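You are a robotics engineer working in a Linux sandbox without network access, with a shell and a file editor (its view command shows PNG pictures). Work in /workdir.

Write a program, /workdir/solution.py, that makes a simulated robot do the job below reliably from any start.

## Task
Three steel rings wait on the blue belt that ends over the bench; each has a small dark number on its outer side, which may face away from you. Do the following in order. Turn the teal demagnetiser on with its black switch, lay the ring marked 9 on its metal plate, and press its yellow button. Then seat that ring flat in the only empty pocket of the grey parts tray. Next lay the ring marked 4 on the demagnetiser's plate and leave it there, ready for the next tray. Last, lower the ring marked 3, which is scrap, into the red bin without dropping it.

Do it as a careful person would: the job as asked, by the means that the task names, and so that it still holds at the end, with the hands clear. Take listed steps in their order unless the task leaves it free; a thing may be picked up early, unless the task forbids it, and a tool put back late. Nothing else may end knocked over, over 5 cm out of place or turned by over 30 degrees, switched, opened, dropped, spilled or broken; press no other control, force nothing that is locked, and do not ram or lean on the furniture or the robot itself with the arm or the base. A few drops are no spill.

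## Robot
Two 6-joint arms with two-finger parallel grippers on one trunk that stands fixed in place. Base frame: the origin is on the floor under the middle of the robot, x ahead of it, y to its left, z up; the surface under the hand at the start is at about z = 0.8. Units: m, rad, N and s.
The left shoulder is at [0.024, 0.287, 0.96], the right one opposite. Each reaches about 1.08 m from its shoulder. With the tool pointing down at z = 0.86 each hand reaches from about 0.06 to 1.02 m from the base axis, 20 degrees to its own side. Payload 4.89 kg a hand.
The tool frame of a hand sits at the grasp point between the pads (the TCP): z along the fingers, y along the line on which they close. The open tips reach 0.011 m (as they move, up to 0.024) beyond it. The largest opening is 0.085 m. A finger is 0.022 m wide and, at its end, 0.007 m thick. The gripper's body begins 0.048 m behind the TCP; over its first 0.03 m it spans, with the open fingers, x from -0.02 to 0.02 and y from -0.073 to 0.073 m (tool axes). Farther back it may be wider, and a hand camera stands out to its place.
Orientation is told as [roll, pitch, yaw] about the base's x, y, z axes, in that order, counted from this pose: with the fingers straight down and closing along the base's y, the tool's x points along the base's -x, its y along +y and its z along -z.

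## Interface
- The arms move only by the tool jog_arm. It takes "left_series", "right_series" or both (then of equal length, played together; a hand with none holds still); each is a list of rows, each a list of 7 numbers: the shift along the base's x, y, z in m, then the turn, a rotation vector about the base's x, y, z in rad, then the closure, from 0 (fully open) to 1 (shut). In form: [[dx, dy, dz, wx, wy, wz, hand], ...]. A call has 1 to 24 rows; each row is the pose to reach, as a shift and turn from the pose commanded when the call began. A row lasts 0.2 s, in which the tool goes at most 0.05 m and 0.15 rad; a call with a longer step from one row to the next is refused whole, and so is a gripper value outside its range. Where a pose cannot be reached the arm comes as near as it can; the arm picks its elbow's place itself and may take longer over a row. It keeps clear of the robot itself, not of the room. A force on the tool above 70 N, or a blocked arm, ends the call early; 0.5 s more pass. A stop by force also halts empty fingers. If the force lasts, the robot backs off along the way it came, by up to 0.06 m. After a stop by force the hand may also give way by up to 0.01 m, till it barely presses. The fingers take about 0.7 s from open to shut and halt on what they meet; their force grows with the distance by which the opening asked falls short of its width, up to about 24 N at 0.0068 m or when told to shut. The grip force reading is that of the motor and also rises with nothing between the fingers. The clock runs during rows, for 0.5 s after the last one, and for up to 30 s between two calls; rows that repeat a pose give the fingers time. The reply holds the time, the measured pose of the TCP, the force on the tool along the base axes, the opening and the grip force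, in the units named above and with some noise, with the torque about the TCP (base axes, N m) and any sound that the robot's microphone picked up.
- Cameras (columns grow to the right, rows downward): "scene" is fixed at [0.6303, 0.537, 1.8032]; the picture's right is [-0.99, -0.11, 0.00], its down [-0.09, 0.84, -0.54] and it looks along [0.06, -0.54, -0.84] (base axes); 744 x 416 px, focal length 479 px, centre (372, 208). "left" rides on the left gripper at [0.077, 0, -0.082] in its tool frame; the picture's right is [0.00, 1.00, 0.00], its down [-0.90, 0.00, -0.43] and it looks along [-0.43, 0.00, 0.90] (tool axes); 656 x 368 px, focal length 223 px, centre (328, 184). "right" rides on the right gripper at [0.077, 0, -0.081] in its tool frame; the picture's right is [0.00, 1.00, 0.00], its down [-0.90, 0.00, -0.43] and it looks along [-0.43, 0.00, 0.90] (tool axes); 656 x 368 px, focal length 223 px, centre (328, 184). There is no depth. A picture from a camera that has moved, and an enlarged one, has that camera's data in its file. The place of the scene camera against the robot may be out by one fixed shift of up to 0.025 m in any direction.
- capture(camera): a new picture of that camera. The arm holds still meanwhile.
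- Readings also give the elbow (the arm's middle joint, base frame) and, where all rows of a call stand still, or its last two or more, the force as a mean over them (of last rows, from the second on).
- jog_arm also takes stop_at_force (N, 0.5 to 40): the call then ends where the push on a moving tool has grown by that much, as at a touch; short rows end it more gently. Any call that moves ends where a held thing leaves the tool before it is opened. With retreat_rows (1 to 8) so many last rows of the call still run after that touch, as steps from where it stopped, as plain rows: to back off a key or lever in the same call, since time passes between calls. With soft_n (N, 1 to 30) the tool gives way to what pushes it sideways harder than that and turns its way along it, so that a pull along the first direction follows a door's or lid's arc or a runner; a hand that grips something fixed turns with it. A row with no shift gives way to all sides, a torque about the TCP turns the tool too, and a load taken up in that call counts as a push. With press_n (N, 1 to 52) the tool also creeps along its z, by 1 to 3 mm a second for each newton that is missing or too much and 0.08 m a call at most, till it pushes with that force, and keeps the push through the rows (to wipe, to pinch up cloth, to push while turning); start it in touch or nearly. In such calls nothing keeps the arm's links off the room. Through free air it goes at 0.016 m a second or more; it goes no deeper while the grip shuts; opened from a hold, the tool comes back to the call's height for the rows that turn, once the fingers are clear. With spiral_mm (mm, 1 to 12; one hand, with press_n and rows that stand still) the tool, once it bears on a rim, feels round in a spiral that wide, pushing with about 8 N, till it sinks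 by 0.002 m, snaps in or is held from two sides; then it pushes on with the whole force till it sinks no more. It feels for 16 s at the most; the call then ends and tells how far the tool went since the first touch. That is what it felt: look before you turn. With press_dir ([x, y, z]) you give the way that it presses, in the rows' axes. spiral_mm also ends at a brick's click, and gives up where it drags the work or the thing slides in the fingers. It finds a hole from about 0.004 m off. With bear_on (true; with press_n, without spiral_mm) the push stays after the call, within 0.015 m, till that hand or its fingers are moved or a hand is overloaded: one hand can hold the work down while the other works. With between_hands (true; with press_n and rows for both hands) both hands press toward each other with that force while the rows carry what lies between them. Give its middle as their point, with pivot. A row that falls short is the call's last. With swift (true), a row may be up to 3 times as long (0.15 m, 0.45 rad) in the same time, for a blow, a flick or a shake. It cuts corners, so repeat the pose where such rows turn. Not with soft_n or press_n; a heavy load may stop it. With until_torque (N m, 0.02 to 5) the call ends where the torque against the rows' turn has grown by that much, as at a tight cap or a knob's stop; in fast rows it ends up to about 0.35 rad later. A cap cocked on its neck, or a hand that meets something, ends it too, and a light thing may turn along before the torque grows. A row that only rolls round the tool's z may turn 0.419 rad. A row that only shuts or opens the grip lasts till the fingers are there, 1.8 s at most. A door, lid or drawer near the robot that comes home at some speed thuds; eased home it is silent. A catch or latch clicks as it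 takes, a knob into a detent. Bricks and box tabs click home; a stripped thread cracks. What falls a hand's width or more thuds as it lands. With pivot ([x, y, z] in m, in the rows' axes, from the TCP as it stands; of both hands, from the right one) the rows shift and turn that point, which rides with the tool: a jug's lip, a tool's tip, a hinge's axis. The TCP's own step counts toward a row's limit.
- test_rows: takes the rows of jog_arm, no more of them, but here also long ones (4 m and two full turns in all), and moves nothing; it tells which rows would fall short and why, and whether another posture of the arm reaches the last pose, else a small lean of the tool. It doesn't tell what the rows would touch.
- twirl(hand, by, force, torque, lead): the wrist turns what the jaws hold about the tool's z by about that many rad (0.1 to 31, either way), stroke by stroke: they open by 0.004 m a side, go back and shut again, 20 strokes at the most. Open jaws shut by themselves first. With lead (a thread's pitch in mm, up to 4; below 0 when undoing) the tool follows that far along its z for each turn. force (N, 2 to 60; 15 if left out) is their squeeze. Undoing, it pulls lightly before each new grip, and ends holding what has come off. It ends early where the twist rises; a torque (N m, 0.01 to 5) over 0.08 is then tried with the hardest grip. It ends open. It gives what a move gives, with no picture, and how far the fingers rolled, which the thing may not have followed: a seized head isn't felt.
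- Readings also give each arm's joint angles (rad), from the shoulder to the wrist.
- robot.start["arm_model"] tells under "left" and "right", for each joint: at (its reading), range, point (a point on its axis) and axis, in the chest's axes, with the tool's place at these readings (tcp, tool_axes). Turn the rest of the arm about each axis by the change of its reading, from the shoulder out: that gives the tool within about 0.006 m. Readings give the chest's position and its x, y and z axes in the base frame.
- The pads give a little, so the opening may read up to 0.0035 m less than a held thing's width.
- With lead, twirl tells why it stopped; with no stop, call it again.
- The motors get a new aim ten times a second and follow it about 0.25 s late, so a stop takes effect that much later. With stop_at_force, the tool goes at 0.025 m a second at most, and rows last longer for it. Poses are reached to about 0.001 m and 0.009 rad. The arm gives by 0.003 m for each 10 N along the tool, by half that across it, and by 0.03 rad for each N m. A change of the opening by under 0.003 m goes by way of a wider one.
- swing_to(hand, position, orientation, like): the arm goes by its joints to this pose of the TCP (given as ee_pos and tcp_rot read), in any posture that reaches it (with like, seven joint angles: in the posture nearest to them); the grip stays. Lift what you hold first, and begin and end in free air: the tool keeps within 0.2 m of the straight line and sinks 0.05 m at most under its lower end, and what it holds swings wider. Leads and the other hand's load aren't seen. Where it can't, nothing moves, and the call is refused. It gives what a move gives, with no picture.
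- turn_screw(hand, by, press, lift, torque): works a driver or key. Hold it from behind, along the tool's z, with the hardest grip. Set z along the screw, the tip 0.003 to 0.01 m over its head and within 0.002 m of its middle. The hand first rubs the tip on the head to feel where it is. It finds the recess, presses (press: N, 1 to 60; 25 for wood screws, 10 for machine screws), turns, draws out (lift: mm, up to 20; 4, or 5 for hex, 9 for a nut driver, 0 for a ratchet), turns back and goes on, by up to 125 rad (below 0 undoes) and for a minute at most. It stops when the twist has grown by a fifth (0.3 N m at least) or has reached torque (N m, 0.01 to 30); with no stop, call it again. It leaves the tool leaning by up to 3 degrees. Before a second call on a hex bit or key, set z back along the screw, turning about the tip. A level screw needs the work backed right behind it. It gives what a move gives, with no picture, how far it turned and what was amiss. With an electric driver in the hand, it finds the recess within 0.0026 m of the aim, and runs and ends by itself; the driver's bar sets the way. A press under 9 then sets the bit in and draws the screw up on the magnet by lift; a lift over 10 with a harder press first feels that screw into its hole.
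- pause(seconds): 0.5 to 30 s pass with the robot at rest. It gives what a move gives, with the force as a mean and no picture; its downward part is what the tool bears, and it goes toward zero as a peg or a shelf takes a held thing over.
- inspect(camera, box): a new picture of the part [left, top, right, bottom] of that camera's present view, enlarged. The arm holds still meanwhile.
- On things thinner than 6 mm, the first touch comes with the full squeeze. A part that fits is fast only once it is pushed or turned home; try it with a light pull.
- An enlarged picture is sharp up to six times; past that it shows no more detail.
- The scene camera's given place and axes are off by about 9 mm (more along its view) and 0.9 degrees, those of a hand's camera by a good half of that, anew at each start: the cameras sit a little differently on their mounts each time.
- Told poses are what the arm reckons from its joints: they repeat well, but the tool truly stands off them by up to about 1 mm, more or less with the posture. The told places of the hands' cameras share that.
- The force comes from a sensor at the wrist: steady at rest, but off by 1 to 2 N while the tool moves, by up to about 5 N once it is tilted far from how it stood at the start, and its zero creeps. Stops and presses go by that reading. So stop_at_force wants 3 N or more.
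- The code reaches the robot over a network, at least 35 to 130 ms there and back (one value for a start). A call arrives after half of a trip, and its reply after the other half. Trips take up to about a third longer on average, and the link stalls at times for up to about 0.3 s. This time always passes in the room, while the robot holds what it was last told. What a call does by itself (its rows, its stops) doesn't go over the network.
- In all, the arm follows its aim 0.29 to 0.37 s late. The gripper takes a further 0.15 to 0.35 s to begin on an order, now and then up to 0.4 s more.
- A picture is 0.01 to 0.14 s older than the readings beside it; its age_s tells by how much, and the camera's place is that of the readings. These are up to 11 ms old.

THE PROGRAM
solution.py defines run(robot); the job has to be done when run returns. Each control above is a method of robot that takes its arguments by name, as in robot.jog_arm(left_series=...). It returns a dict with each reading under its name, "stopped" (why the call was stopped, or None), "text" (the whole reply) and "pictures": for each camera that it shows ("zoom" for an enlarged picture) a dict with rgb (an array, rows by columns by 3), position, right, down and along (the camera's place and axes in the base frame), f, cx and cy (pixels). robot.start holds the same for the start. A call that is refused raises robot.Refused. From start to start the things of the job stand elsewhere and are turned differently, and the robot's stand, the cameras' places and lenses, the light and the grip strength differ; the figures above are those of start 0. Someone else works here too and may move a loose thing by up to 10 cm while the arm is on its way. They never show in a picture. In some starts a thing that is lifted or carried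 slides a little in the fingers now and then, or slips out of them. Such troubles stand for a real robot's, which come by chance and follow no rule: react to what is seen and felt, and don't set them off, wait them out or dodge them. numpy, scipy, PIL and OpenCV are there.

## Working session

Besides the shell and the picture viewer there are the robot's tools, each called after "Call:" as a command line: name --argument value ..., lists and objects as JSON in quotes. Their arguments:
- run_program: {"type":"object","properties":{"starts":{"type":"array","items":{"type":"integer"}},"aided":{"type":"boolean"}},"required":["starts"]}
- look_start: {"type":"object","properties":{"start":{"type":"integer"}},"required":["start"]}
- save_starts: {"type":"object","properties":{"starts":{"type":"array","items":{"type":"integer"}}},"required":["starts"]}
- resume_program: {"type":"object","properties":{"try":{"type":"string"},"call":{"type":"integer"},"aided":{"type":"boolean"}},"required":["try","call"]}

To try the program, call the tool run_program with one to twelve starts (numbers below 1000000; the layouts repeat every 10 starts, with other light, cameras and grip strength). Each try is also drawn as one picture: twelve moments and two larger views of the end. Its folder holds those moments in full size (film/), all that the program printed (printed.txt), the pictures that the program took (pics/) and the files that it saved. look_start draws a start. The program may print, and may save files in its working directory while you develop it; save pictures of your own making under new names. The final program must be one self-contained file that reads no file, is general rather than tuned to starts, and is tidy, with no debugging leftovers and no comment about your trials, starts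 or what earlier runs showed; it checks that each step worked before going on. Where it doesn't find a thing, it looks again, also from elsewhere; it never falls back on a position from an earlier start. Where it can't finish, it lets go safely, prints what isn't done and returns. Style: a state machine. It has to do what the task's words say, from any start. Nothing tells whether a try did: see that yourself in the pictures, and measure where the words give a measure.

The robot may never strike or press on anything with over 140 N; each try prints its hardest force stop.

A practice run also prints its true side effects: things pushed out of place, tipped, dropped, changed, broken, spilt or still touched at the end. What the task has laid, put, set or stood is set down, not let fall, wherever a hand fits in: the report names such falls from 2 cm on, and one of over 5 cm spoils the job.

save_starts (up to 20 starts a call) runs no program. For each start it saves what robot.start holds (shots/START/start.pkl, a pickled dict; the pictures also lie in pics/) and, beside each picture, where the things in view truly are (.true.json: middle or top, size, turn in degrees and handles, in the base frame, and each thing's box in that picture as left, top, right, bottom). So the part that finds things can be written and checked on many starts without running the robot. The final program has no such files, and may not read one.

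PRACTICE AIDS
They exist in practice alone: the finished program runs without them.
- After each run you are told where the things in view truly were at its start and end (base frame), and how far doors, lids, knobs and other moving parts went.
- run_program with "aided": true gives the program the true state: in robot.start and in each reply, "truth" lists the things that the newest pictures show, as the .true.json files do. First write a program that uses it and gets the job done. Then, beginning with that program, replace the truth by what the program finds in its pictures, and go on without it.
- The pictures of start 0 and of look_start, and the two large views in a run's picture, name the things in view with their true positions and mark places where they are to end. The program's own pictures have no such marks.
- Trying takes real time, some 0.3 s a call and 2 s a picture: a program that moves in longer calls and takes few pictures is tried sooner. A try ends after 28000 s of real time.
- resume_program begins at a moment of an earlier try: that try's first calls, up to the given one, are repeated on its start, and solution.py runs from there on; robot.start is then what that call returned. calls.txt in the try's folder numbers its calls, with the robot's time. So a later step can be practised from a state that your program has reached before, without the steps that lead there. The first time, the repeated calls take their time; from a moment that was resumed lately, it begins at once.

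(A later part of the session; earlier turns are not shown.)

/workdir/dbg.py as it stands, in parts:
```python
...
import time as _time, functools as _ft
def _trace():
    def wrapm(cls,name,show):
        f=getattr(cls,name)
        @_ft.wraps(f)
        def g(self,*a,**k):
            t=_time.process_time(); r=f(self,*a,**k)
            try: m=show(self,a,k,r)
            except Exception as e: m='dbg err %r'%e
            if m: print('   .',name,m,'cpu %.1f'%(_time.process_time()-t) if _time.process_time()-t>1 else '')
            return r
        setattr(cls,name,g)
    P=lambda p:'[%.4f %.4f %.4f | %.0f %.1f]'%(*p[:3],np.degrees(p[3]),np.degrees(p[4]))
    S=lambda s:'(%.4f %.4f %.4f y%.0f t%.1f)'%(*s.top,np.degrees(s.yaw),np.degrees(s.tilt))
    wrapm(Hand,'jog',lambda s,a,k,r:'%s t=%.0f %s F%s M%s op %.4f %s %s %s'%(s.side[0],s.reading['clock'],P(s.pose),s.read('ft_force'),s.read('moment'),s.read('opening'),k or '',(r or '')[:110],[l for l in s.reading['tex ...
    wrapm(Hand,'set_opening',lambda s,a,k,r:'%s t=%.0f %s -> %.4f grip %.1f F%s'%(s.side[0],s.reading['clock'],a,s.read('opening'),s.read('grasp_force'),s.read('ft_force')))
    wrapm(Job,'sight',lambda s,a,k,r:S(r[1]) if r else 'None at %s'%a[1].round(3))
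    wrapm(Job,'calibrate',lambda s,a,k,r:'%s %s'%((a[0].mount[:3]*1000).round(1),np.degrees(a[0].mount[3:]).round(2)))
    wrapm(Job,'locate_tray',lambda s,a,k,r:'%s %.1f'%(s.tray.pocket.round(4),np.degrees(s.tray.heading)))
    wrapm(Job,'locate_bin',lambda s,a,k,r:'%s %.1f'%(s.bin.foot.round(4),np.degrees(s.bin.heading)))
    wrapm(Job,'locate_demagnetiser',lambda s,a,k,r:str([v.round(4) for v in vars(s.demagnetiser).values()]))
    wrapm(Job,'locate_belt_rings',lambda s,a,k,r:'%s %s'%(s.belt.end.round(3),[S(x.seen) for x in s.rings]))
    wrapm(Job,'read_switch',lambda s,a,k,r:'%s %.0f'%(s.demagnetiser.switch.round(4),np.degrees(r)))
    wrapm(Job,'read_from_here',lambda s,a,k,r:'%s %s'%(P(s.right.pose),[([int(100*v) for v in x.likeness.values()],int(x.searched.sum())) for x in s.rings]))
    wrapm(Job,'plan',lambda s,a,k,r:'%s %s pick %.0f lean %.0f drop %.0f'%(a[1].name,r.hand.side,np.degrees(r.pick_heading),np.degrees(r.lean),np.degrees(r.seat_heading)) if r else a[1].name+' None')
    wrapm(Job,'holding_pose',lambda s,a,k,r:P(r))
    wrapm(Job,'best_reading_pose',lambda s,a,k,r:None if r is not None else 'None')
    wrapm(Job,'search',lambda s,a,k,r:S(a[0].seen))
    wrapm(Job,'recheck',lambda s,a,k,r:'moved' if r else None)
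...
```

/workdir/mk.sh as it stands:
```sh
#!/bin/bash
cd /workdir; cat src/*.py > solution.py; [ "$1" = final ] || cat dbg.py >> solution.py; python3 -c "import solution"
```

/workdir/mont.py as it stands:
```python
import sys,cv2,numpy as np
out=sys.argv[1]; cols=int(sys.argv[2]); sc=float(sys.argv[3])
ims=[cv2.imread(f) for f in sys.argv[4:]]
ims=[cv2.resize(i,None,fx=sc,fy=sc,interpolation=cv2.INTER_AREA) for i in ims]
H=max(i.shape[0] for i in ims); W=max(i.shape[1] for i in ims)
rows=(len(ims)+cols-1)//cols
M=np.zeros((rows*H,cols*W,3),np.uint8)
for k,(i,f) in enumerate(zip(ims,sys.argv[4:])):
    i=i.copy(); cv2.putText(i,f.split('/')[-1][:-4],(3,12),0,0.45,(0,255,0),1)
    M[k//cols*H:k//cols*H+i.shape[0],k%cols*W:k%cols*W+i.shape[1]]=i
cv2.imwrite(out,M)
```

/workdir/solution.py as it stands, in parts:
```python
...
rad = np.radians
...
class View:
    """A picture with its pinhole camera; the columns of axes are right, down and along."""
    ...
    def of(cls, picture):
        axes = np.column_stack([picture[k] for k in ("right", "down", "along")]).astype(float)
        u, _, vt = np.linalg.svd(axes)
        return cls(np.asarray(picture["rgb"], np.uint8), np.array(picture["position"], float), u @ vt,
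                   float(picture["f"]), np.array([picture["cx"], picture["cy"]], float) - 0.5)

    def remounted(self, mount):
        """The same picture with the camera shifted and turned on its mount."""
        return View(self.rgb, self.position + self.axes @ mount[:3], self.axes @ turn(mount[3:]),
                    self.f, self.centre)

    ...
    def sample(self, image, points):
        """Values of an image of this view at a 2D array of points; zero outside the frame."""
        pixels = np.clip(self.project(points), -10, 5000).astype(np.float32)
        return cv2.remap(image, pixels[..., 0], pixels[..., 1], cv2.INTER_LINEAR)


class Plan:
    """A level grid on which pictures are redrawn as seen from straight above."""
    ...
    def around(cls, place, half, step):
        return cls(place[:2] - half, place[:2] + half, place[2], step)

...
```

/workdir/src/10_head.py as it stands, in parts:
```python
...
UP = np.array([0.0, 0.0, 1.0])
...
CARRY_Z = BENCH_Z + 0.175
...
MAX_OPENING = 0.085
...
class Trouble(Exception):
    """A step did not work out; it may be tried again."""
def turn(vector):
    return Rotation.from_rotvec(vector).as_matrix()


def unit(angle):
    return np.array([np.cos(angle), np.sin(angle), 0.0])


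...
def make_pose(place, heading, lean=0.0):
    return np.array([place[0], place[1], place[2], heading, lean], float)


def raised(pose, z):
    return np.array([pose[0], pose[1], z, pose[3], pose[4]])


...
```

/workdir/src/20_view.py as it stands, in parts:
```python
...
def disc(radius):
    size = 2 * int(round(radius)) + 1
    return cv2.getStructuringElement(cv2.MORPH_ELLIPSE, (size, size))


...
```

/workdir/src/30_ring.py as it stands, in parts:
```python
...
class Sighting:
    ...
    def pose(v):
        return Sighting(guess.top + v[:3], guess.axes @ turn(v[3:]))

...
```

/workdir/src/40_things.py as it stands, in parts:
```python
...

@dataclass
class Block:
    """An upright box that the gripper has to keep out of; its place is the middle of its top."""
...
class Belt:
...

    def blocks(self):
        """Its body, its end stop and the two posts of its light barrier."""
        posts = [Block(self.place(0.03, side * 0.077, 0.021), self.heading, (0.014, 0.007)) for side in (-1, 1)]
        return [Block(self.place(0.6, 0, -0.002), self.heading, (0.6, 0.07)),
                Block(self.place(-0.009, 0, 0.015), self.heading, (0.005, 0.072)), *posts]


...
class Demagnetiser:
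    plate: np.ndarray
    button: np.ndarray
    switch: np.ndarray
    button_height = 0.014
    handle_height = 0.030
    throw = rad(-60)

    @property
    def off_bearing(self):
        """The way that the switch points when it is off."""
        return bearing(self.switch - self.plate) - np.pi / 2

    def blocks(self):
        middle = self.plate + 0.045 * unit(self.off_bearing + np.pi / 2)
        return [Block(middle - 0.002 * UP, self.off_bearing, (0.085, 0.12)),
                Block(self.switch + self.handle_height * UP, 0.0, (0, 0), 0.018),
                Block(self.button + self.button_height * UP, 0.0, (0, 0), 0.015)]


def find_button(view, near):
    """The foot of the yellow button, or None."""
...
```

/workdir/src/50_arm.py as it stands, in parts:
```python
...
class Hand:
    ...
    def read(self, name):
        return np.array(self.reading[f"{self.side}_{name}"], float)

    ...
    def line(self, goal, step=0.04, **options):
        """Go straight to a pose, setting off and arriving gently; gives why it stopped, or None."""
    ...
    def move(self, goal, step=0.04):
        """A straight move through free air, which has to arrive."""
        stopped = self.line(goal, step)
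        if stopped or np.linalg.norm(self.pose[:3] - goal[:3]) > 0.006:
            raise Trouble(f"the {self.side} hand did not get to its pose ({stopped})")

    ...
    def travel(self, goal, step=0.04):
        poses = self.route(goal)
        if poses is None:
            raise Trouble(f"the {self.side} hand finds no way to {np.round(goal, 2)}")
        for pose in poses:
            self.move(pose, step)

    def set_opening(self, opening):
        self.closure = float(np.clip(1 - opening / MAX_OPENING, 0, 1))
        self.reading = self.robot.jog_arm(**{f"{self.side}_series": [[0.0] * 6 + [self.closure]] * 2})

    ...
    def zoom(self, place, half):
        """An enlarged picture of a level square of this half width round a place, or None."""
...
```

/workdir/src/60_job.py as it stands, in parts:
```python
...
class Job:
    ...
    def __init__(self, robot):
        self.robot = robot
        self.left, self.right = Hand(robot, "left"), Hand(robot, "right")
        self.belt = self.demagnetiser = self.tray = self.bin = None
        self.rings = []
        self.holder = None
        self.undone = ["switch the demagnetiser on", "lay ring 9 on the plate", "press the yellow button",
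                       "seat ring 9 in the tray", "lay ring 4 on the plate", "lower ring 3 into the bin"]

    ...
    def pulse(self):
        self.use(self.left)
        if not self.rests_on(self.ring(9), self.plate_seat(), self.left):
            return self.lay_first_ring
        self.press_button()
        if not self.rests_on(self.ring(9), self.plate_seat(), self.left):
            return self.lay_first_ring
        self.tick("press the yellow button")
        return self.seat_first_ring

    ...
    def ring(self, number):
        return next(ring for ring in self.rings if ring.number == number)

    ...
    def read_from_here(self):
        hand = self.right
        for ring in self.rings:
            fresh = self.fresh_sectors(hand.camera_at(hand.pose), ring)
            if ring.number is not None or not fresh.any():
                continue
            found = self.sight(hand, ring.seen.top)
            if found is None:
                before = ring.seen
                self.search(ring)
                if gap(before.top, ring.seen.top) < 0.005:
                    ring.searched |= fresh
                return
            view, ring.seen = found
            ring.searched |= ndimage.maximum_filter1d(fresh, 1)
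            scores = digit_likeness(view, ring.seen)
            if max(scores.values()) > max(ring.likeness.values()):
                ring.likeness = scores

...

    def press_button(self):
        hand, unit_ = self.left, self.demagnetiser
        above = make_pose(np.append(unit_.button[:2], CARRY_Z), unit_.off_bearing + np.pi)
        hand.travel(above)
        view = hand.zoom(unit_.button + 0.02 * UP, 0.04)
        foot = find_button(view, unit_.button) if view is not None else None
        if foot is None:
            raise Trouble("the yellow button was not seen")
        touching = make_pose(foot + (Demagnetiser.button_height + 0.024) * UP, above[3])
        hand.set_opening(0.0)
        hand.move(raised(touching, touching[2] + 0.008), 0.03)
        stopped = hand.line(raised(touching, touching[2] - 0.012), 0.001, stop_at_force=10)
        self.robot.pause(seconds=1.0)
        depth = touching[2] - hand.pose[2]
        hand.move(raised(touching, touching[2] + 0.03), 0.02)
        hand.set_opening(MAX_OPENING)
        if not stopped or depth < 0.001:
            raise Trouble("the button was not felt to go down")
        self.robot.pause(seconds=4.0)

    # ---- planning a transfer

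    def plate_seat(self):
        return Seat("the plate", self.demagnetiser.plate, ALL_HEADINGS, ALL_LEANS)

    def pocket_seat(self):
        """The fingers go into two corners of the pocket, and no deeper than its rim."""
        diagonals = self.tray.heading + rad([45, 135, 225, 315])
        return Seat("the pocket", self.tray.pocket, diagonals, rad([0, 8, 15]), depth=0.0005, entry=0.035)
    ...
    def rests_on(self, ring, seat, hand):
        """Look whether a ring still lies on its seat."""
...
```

View /workdir/runs/007_start1/film.png

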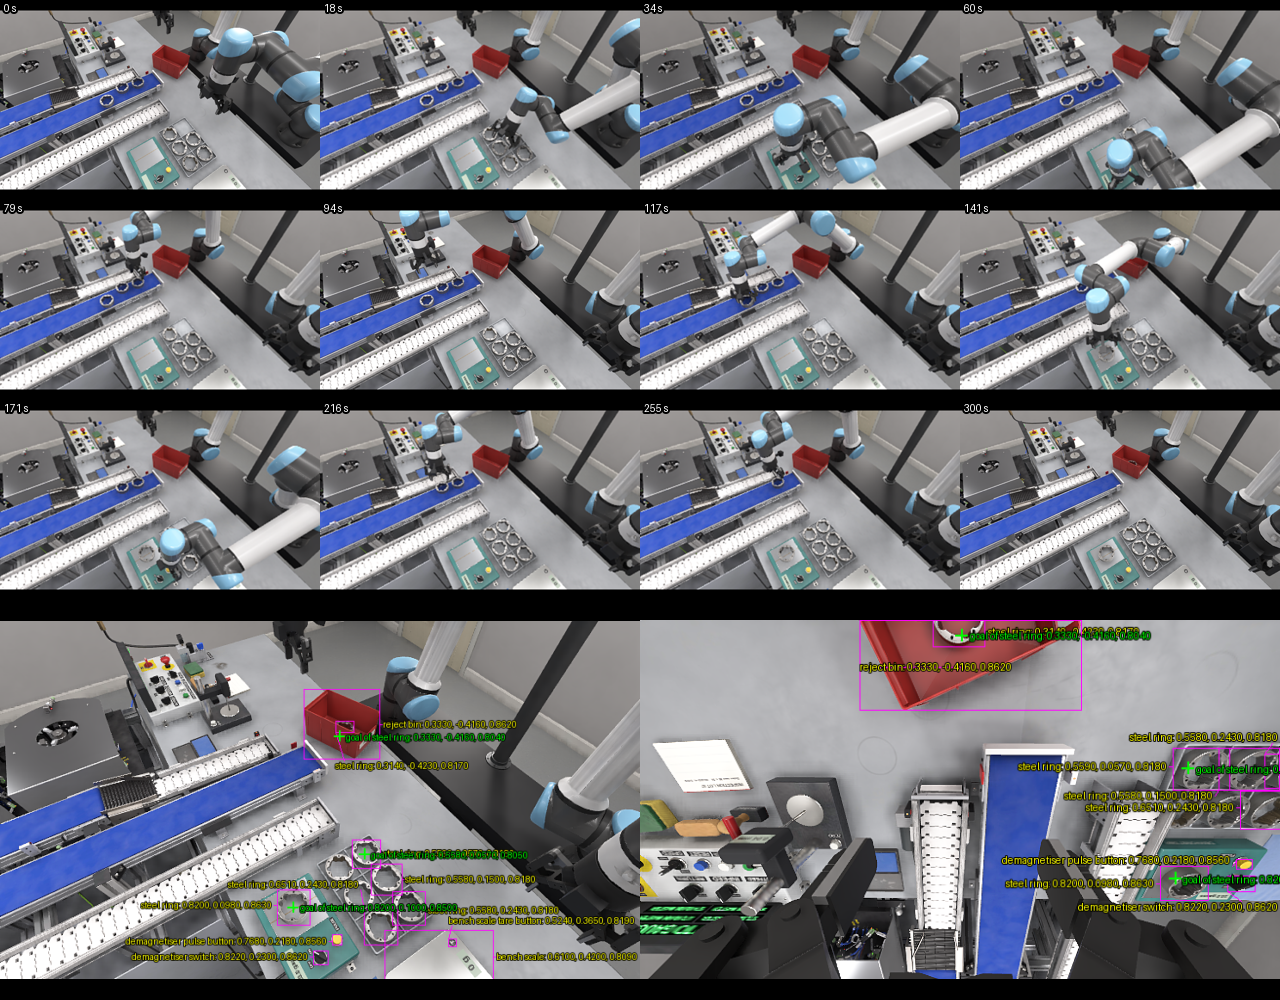

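```bash
cd /workdir; cut -c1-260 runs/007_start1/printed.txt | sed 's/the force on the tool changed.*//' | head -100
```

```text
   . locate_tray [0.5547 0.0553 0.805 ] 0.2 
   . sight (0.6475 0.1473 0.8359 y-22 t0.4) 
   . sight (0.6481 0.1471 0.8356 y-22 t0.3) 
   . sight (0.6482 0.1536 0.8355 y-22 t0.3) 
   . sight (0.6546 0.1538 0.8357 y-22 t0.3) 
   . sight (0.6522 0.1529 0.8368 y-22 t0.4) 
   . calibrate [2.9 0.9 5.5] [-0.28 -0.11 -0.01] 
   . locate_tray [0.5594 0.0575 0.805 ] 0.2 
   . locate_demagnetiser [array([0.82  , 0.0985, 0.85  ]), array([0.769 , 0.2179, 0.847 ]), array([0.822 , 0.2299, 0.847 ])] 
   . read_switch [0.8222 0.2304 0.847 ] -1 
   . set_opening l t=44 (0.028,) -> 0.0279 grip 0.0 F[0.3 0.1 0.3] 
   . jog l t=46 [0.8226 0.2304 0.8859 | 180 0.1] F[1.4 0.8 0.2] M[-0.11  0.21 -0.01] op 0.0279 {'stop_at_force': 5}   
   . set_opening l t=48 (0.0,) -> 0.0087 grip 28.9 F[1.5 0.4 0.8] 
   . jog l t=51 [0.8225 0.2300 0.8858 | 148 0.1] F[-1.5 -3.  -0.1] M[-0.13  0.12  0.03] op 0.0087 {'until_torque': 0.6}   
   . jog l t=54 [0.8224 0.2300 0.8858 | 120 -0.0] F[-0.7 -0.2 -0.1] M[-0.02  0.03  0.29] op 0.0091 {'until_torque': 0.6} stopped in row 10 (left hand): the torque grew by the amount asked; the commanded pose is now the measured one ['heard: click'] 
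   . set_opening l t=56 (0.028,) -> 0.0279 grip 0.1 F[ 0.6 -0.1 -0.2] 
   . jog l t=58 [0.8222 0.2299 0.9257 | 119 0.0] F[ 0.7  0.3 -0.6] M[-0.05  0.11 -0.02] op 0.0279    
   . set_opening l t=60 (0.085,) -> 0.0851 grip 0.1 F[ 0.3  0.1 -0.1] 
   . read_switch [0.8222 0.2301 0.847 ] -59 
Done: switch the demagnetiser on.
   . locate_belt_rings [ 0.52  -0.306  0.88 ] ['(0.6502 -0.3204 0.9070 y-169 t0.6)', '(0.7531 -0.3342 0.9087 y88 t1.3)', '(0.8728 -0.2855 0.9092 y-146 t1.2)'] 
   . sight (0.6456 -0.3262 0.9081 y-169 t0.6) 
   . sight (0.6465 -0.3270 0.9077 y-169 t0.5) 
   . sight (0.6475 -0.3214 0.9083 y-169 t0.5) 
   . sight (0.6532 -0.3222 0.9081 y-169 t0.7) 
   . sight (0.6515 -0.3227 0.9096 y-169 t0.4) 
   . calibrate [2.  1.9 4. ] [-0.24 -0.38 -0.33] 
   . locate_belt_rings [ 0.52 -0.31  0.88] ['(0.6505 -0.3254 0.9057 y-169 t0.2)', '(0.7532 -0.3392 0.9054 y88 t0.5)', '(0.8727 -0.2898 0.9064 y-146 t0.8)'] 
   . locate_bin [ 0.3336 -0.4154  0.8   ] 112.4 
   . sight (0.6501 -0.3260 0.9060 y-169 t0.1) 
   . sight (0.8724 -0.2904 0.9056 y-146 t0.1) 
   . read_from_here [0.8011 -0.4136 0.9751 | 240 -0.1] [([35, 43, 40], 17), ([0, 0, 0], 0), ([40, 48, 44], 19)] 
   . sight (0.6504 -0.3249 0.9055 y-169 t0.1) 
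   . sight (0.8725 -0.2894 0.9059 y-146 t0.1) 
   . read_from_here [0.7486 -0.2184 0.9748 | 150 -0.2] [([89, 50, 52], 32), ([0, 0, 0], 0), ([50, 42, 94], 37)] 
   . plan the plate right pick 65 lean 10 drop 65 
   . sight (0.8728 -0.2897 0.9056 y-146 t0.3) 
   . sight (0.8728 -0.2896 0.9057 y-146 t0.2) 
   . jog r t=118 [0.8725 -0.2896 0.9008 | 65 9.8] F[0.1 0.  0.3] M[0.03 0.04 0.03] op 0.0851 {'stop_at_force': 4}   
   . sight (0.8727 -0.2897 0.9054 y-146 t0.3) 
   . set_opening r t=120 (0.0,) -> 0.0800 grip 28.8 F[-1.1  0.3  0.9] 
   . jog r t=122 [0.8729 -0.2898 0.9749 | 65 9.8] F[ 0.1  0.5 -3.7] M[-0.04  0.04  0.02] op 0.0800    
   . sight (0.8734 -0.2896 0.9799 y-146 t0.8) 
   . holding_pose [0.8198 0.0982 0.8710 | 65 10.0] 
   . jog r t=126 [0.8196 0.0984 0.9752 | 65 10.2] F[ 0.2  0.3 -3.7] M[-0.03  0.06  0.02] op 0.0800    
   . jog r t=128 [0.8200 0.0982 0.9184 | 65 10.1] F[-0.4 -0.3 -3. ] M[ 0.05 -0.02  0.01] op 0.0800    
   . sight (0.8204 0.0978 0.9230 y-145 t0.7) 
   . holding_pose [0.8201 0.0987 0.8714 | 65 9.8] 
   . jog r t=130 [0.8206 0.0983 0.8832 | 65 9.8] F[ 0.2 -0.4 -3.2] M[0.07 0.05 0.03] op 0.0800    
   . jog r t=134 [0.8202 0.0989 0.8706 | 65 9.8] F[-0.7 -0.8 -0.5] M[0.04 0.03 0.02] op 0.0800 {'stop_at_force': 5} stopped in row 12 (right hand): 
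   . set_opening r t=135 (0.085,) -> 0.0851 grip 0.0 F[0.4 0.1 0.4] 
   . sight (0.8206 0.0986 0.8757 y-146 t0.2) 
Done: lay ring 9 on the plate.
   . sight (0.8201 0.0990 0.8770 y-146 t0.2) 
   . set_opening l t=153 (0.0,) -> 0.0000 grip 23.1 F[0.7 0.1 0. ] 
   . jog l t=155 [0.7679 0.2191 0.8924 | 179 0.3] F[0.2 1.  0.1] M[-0.14  0.03  0.  ] op 0.0000    
   . jog l t=158 [0.7679 0.2178 0.8835 | 179 0.3] F[0.6 1.  1.1] M[-0.14  0.12  0.02] op 0.0000 {'stop_at_force': 10}   
   . jog l t=161 [0.7676 0.2181 0.8814 | 179 -0.2] F[1.2 1.4 3.5] M[-0.25  0.19 -0.02] op 0.0000 {'stop_at_force': 10} stopped in row 10 (left hand): 
   . jog l t=164 [0.7681 0.2185 0.9138 | 179 0.0] F[0.9 0.9 0. ] M[-0.12  0.11 -0.04] op 0.0000    
   . set_opening l t=166 (0.085,) -> 0.0851 grip 0.0 F[ 1.1  0.8 -0.1] 
   . sight (0.8200 0.0988 0.8769 y-146 t0.2) 
Done: press the yellow button.
   . plan the pocket left pick 135 lean 0 drop 135 
   . sight (0.8198 0.0985 0.8762 y-146 t0.1) 
   . sight (0.8199 0.0986 0.8762 y-146 t0.2) 
   . jog l t=184 [0.8203 0.0989 0.8762 | 135 -0.1] F[0.9 0.6 0.2] M[-0.09  0.13  0.  ] op 0.0851 {'stop_at_force': 4}   
   . sight (0.8197 0.0986 0.8763 y-146 t0.2) 
   . set_opening l t=186 (0.0,) -> 0.0800 grip 28.8 F[0.6 0.7 0.6] 
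   . jog l t=189 [0.8202 0.0987 0.9749 | 135 -0.0] F[ 0.5  1.1 -4.6] M[-0.17  0.08 -0.03] op 0.0800    
   . sight (0.8199 0.0989 0.9746 y-146 t0.6) 
   . holding_pose [0.5596 0.0573 0.8313 | 135 -0.1] 
   . jog l t=192 [0.5593 0.0573 0.9749 | 135 -0.0] F[ 1.8  1.7 -2.8] M[-0.25  0.26 -0.02] op 0.0800    
   . jog l t=194 [0.5599 0.0576 0.9008 | 135 -0.4] F[ 1.8  0.5 -2.6] M[-0.09  0.25 -0.01] op 0.0800    
   . sight (0.5595 0.0576 0.9010 y-145 t0.3) 
   . holding_pose [0.5596 0.0573 0.8308 | 135 -0.1] 
   . jog l t=197 [0.5598 0.0574 0.8667 | 135 -0.3] F[ 1.1  0.1 -3.4] M[-0.01  0.16  0.01] op 0.0800    
   . jog l t=199 [0.5587 0.0569 0.8381 | 135 0.3] F[ 1.7  0.4 -3.9] M[-0.05  0.25  0.  ] op 0.0800 {'stop_at_force': 5}   
   . jog l t=201 [0.5598 0.0571 0.8317 | 135 -0.2] F[ 1.2  0.5 -1.8] M[-0.12  0.14  0.01] op 0.0800 {'stop_at_force': 5} stopped in row 8 (left hand): 
   . set_opening l t=203 (0.085,) -> 0.0851 grip 0.0 F[ 0.  -0.4  0.4] 
   . sight (0.5597 0.0573 0.8315 y-146 t0.2) 
Done: seat ring 9 in the tray.
   . plan the plate right pick 60 lean 10 drop 60 
   . sight (0.7528 -0.3386 0.9054 y88 t0.3) 
   . sight (0.7528 -0.3386 0.9055 y88 t0.3) 
   . jog r t=223 [0.7530 -0.3386 0.9004 | 60 9.8] F[0.3 0.1 0.9] M[-0.03  0.06  0.02] op 0.0851 {'stop_at_force': 4}   
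   . sight (0.7529 -0.3388 0.9051 y88 t0.3) 
   . set_opening r t=225 (0.0,) -> 0.0800 grip 28.8 F[ 1.2 -0.5  0.6] 
   . jog r t=228 [0.7528 -0.3386 0.9747 | 60 9.8] F[ 0.1 -0.5 -3.8] M[0.06 0.02 0.02] op 0.0800    
   . sight (0.7531 -0.3387 0.9797 y88 t0.3) 
   . holding_pose [0.8200 0.0984 0.8710 | 60 10.0] 
   . jog r t=232 [0.8199 0.0980 0.9743 | 60 10.1] F[-0.4 -0.3 -3.1] M[ 0.03 -0.03  0.01] op 0.0800    
   . jog r t=234 [0.8207 0.0986 0.9188 | 60 10.1] F[-0.3 -0.5 -2.9] M[ 0.06 -0.03  0.  ] op 0.0800    
   . sight (0.8210 0.0984 0.9236 y88 t0.4) 
   . holding_pose [0.8200 0.0985 0.8712 | 60 9.7] 
   . jog r t=236 [0.8195 0.0985 0.8829 | 60 9.6] F[-0.5  0.1 -4.2] M[-0.02 -0.05  0.03] op 0.0800    
   . jog r t=239 [0.8201 0.0987 0.8703 | 60 9.6] F[ 0.3 -0.2 -1.5] M[0.04 0.17 0.03] op 0.0800 {'stop_at_force': 5} stopped in row 12 (right hand): 
   . set_opening r t=241 (0.085,) -> 0.0851 grip 0.0 F[0.5 0.2 0.1] 
   . sight (0.8204 0.0984 0.8757 y88 t0.2) 
Done: lay ring 4 on the plate.
   . locate_bin [ 0.3332 -0.4153  0.8   ] 112.2 
```

```bash
cd /workdir && ls runs/007_start1/pics | grep png | tr '\n' ' '; grep -n -i "pause\|inspect\|capture" runs/007_start1/calls.txt | cut -c1-110 | sed -n 1,60p | awk '{print $1,$2,$3,$4,$5,$6}' | tr '\n' ';'
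```

```text
000_left.png 000_right.png 000_scene.png 003_left.png 004_zoom.png 007_zoom.png 009_zoom.png 012_zoom.png 014_zoom.png 017_zoom.png 022_left.png 023_zoom.png 024_scene.png 026_left.png 029_left.png 031_zoom.png 048_zoom.png 052_right.png 055_right.png 057_zoom.png 060_zoom.png 062_zoom.png 065_zoom.png 067_zoom.png 071_right.png 072_scene.png 074_right.png 077_zoom.png 078_zoom.png 080_zoom.png 081_zoom.png 085_zoom.png 087_zoom.png 091_zoom.png 094_zoom.png 098_zoom.png 105_zoom.png 111_left.png 112_zoom.png 114_zoom.png 127_left.png 128_zoom.png 131_zoom.png 134_zoom.png 137_zoom.png 140_zoom.png 144_left.png 145_zoom.png 153_zoom.png 159_zoom.png 161_zoom.png 164_zoom.png 167_zoom.png 171_zoom.png 178_zoom.png 181_right.png 185_zoom.png 187_zoom.png 190_zoom.png 193_zoom.png 197_right.png 198_zoom.png 207_zoom.png 211_left.png 212_zoom.png 3:3 4.1 s capture  ;4:4 4.2 s inspect  ;6:6 6.6 s inspect  ;8:8 8.6 s inspect  ;10:10 12.3 s inspect  ;12:12 16.0 s inspect  ;14:14 18.3 s inspect  ;18:18 27.4 s capture  ;19:19 27.5 s inspect  ;20:20 28.1 s capture  ;22:22 30.6 s capture  ;24:24 34.3 s capture  ;26:26 38.5 s inspect  ;39:39 64.6 s inspect  ;42:42 69.2 s capture  ;44:44 73.0 s capture  ;46:46 77.2 s inspect  ;48:48 79.1 s inspect  ;50:50 82.8 s inspect  ;52:52 86.5 s inspect  ;54:54 89.0 s inspect  ;57:57 93.3 s capture  ;58:58 93.5 s capture  ;60:60 97.2 s capture  ;62:62 101.9 s inspect  ;63:63 102.0 s inspect  ;65:65 106.5 s inspect  ;66:66 106.7 s inspect  ;69:69 111.9 s inspect  ;71:71 113.9 s inspect  ;74:74 117.6 s inspect  ;77:77 122.3 s inspect  ;80:80 128.4 s inspect  ;86:86 139.0 s inspect  ;90:90 148.4 s capture  ;91:91 148.6 s inspect  ;93:93 151.1 s inspect  ;98:98 162.2 s pause  ;101:101 170.8 s pause  ;104:104 174.8 s capture  ;105:105 174.9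 s inspect  ;108:108 178.7 s inspect  ;110:110 180.6 s inspect  ;113:113 184.1 s inspect  ;116:116 189.3 s inspect  ;119:119 194.6 s capture  ;120:120 194.8 s inspect  ;127:127 206.4 s inspect  ;132:132 217.3 s inspect  ;134:134 219.2 s inspect  ;137:137 222.9 s inspect  ;140:140 227.7 s inspect  ;143:143 234.0 s inspect  ;149:149 244.7 s inspect  ;152:152 251.2 s capture  ;155:155 255.9 s inspect  ;157:157 257.9 s inspect  ;160:160 261.4 s inspect  ;163:163 266.2 s inspect  ;166:166 271.1 s capture  ;
```

```bash
cd /workdir && P=runs/007_start1/pics; python3 mont.py v/a.png 2 1 $P/029_left.png $P/111_left.png $P/127_left.png $P/211_left.png $P/144_left.png $P/197_right.png
```

```text
(no output)
```

View /workdir/v/a.png

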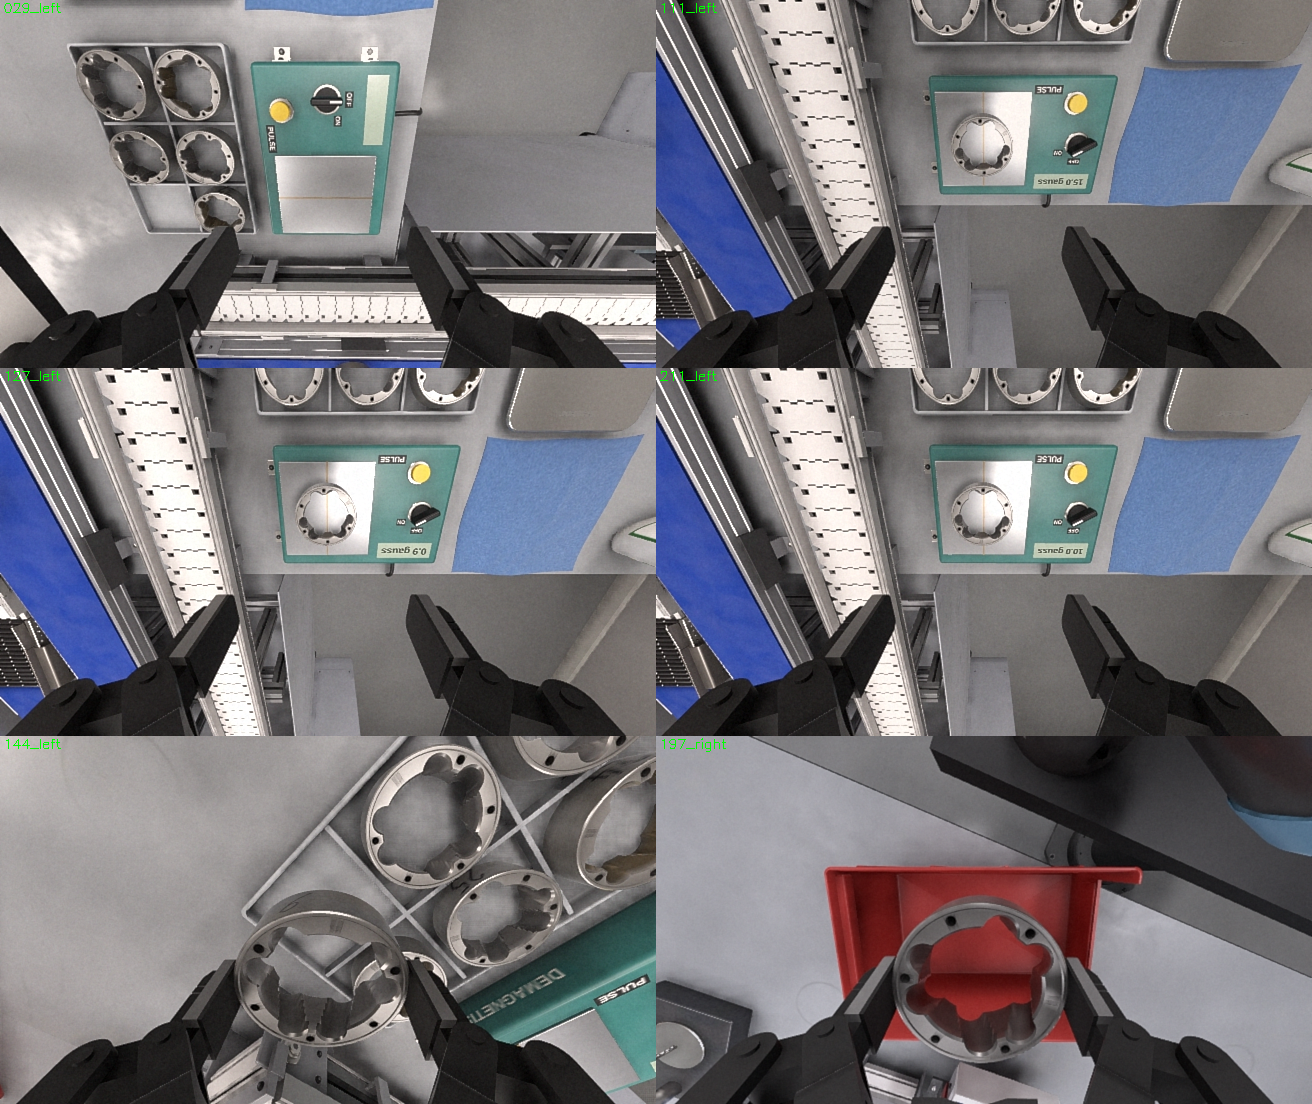

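```bash
cd /workdir && cat > ld.py <<'E'
import json, numpy as np
from PIL import Image
import solution as S
def load(p):
    d=json.load(open(p.replace('.png','.json')))
    d['rgb']=np.array(Image.open(p).convert('RGB'))
    return d
E
cat runs/007_start1/pics/111_left.json; echo; cat runs/007_start1/pics/112_zoom.json | head -c 600
```

```text
{"position": [0.7343, 0.0982, 1.1582], "right": [-0.0003, 1.0, 0.0021], "down": [0.9031, -0.0007, 0.4294], "along": [0.4294, 0.0021, -0.9031], "f": 222.9, "cx": 328.0, "cy": 184.0, "age_s": 0.027}
{"position": [0.7343, 0.0983, 1.1582], "right": [-0.0003, 1.0, 0.0018], "down": [0.9029, -0.0005, 0.4298], "along": [0.4298, 0.0018, -0.9029], "f": 953.7, "cx": 336.6, "cy": 355.2, "age_s": 0.02}
```

```bash
cd /workdir && cat > an5.py <<'E'
from solution import *
from ld import load
from PIL import Image
mount=np.r_[0.0029,0.0009,0.0055,rad([-0.28,-0.11,-0.01])]
t=[]
for n in ('029_left','111_left','127_left'):
    v=View.of(load(f'runs/007_start1/pics/{n}.png')).remounted(mount)
    p=Plan.around(np.array([0.822,0.23,0.847]),0.1,0.0005)
    t.append(v.sample(v.rgb,p.points))
Image.fromarray(np.hstack(t)).save('v/a.png')
E
python3 an5.py
```

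```text
(no output)
```

View /workdir/v/a.png

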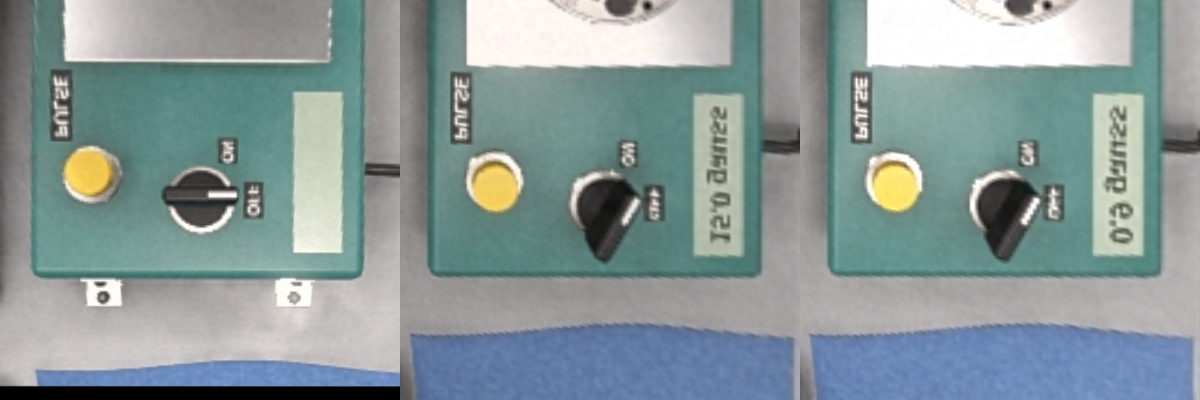

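```bash
cd /workdir && python3 - <<'E'
s=open('src/40_things.py').read()
s=s.replace('''    def blocks(self):
        middle = self.plate + 0.045''','''    @property
    def display(self):
        """The middle of the figures on the gauss display."""
        return self.switch + 0.059 * unit(self.off_bearing) + 0.008 * unit(self.off_bearing + np.pi / 2)

    def blocks(self):
        middle = self.plate + 0.045''')
s=s.replace('''@dataclass
class Tray:''','''def display_figures(view, demagnetiser):
    """The dark marks on the part of the display that holds the figures."""
    across, along = np.meshgrid(np.arange(-0.010, 0.010, 0.0004), np.arange(-0.018, 0.018, 0.0004))
    offsets = np.stack([across, along, np.zeros_like(along)], -1) @ turn(UP * demagnetiser.off_bearing).T
    grey = np.log(view.sample(cv2.GaussianBlur(view.grey(), (0, 0), 1.0), demagnetiser.display + offsets) + 8)
    return cv2.GaussianBlur(cv2.morphologyEx(grey, cv2.MORPH_BLACKHAT, disc(5)), (0, 0), 0.8)


def same_figures(first, second):
    return cv2.matchTemplate(first, second[4:-4, 4:-4], cv2.TM_CCOEFF_NORMED).max() > 0.88


@dataclass
class Tray:''')
open('src/40_things.py','w').write(s)

s=open('src/60_job.py').read()
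a=s.index('    def press_button'); b=s.index('    # ---- planning a transfer')
s=s[:a]+'''    def read_display(self):
        """Look at the gauss display from over the button, always from the same pose."""
        hand, case = self.left, self.demagnetiser
        hand.travel(make_pose(np.append(case.button[:2], CARRY_Z), case.off_bearing + np.pi))
        view = hand.zoom(case.display, 0.04)
        if view is None:
            raise Trouble("the display is out of sight")
        return display_figures(view, case)

    def press_button(self):
        hand, case = self.left, self.demagnetiser
        view = hand.zoom(case.button + 0.02 * UP, 0.04)
        foot = find_button(view, case.button) if view is not None else None
        if foot is None:
            raise Trouble("the yellow button was not seen")
        touching = make_pose(foot + (Demagnetiser.button_height + 0.024) * UP, case.off_bearing + np.pi)
        hand.set_opening(0.0)
        hand.move(raised(touching, touching[2] + 0.006), 0.03)
        hand.line(raised(touching, touching[2] - 0.012), 0.001, stop_at_force=12)
        hand.move(raised(touching, touching[2] + 0.03), 0.02)
        hand.set_opening(MAX_OPENING)
        self.robot.pause(seconds=4.0)

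'''+s[b:]
s=s.replace('''        self.press_button()
        if not self.rests_on(self.ring(9), self.plate_seat(), self.left):
            return self.lay_first_ring
''','''        figures = self.read_display()
        if self.magnetic_figures is None:
            self.magnetic_figures = figures
        self.press_button()
        figures = self.read_display()
        if not self.rests_on(self.ring(9), self.plate_seat(), self.left):
            return self.lay_first_ring
        if same_figures(self.magnetic_figures, figures):
            raise Trouble("the display shows the same field as before the press")
''')
s=s.replace('''        self.holder = None
        self.undone''','''        self.holder = self.magnetic_figures = None
        self.undone''')
s=s.replace('unit_','case')
s=s.replace('ndimage.maximum_filter1d(fresh, 1)','fresh')
open('src/60_job.py','w').write(s)

s=open('dbg.py').read()
s=s.replace("def _trace():\n","""import builtins as _b
def _log(*a):
    with open('trace.txt','a') as f: _b.print(*a,file=f)
def print(*a):
    _b.print(*a) if not str(a[0]).startswith('Done') else None; _log(*a)
_same=same_figures
def same_figures(a,b):
    _log('   . figures',round(float(cv2.matchTemplate(a, b[4:-4, 4:-4], cv2.TM_CCOEFF_NORMED).max()),2)); cv2.imwrite('figures.png',np.clip(np.hstack([a,b])*400,0,255).astype(np.uint8)); return _same(a,b)
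def _trace():
""")
s=s.replace("if m: print(","if m: _log(").replace("(r or '')[:110]","(r or '').replace('the commanded pose now','').replace('the force on the tool changed by as much as was asked','touch')[:70]")
open('dbg.py','w').write(s)
E
./mk.sh
```

```text
(no output)
```

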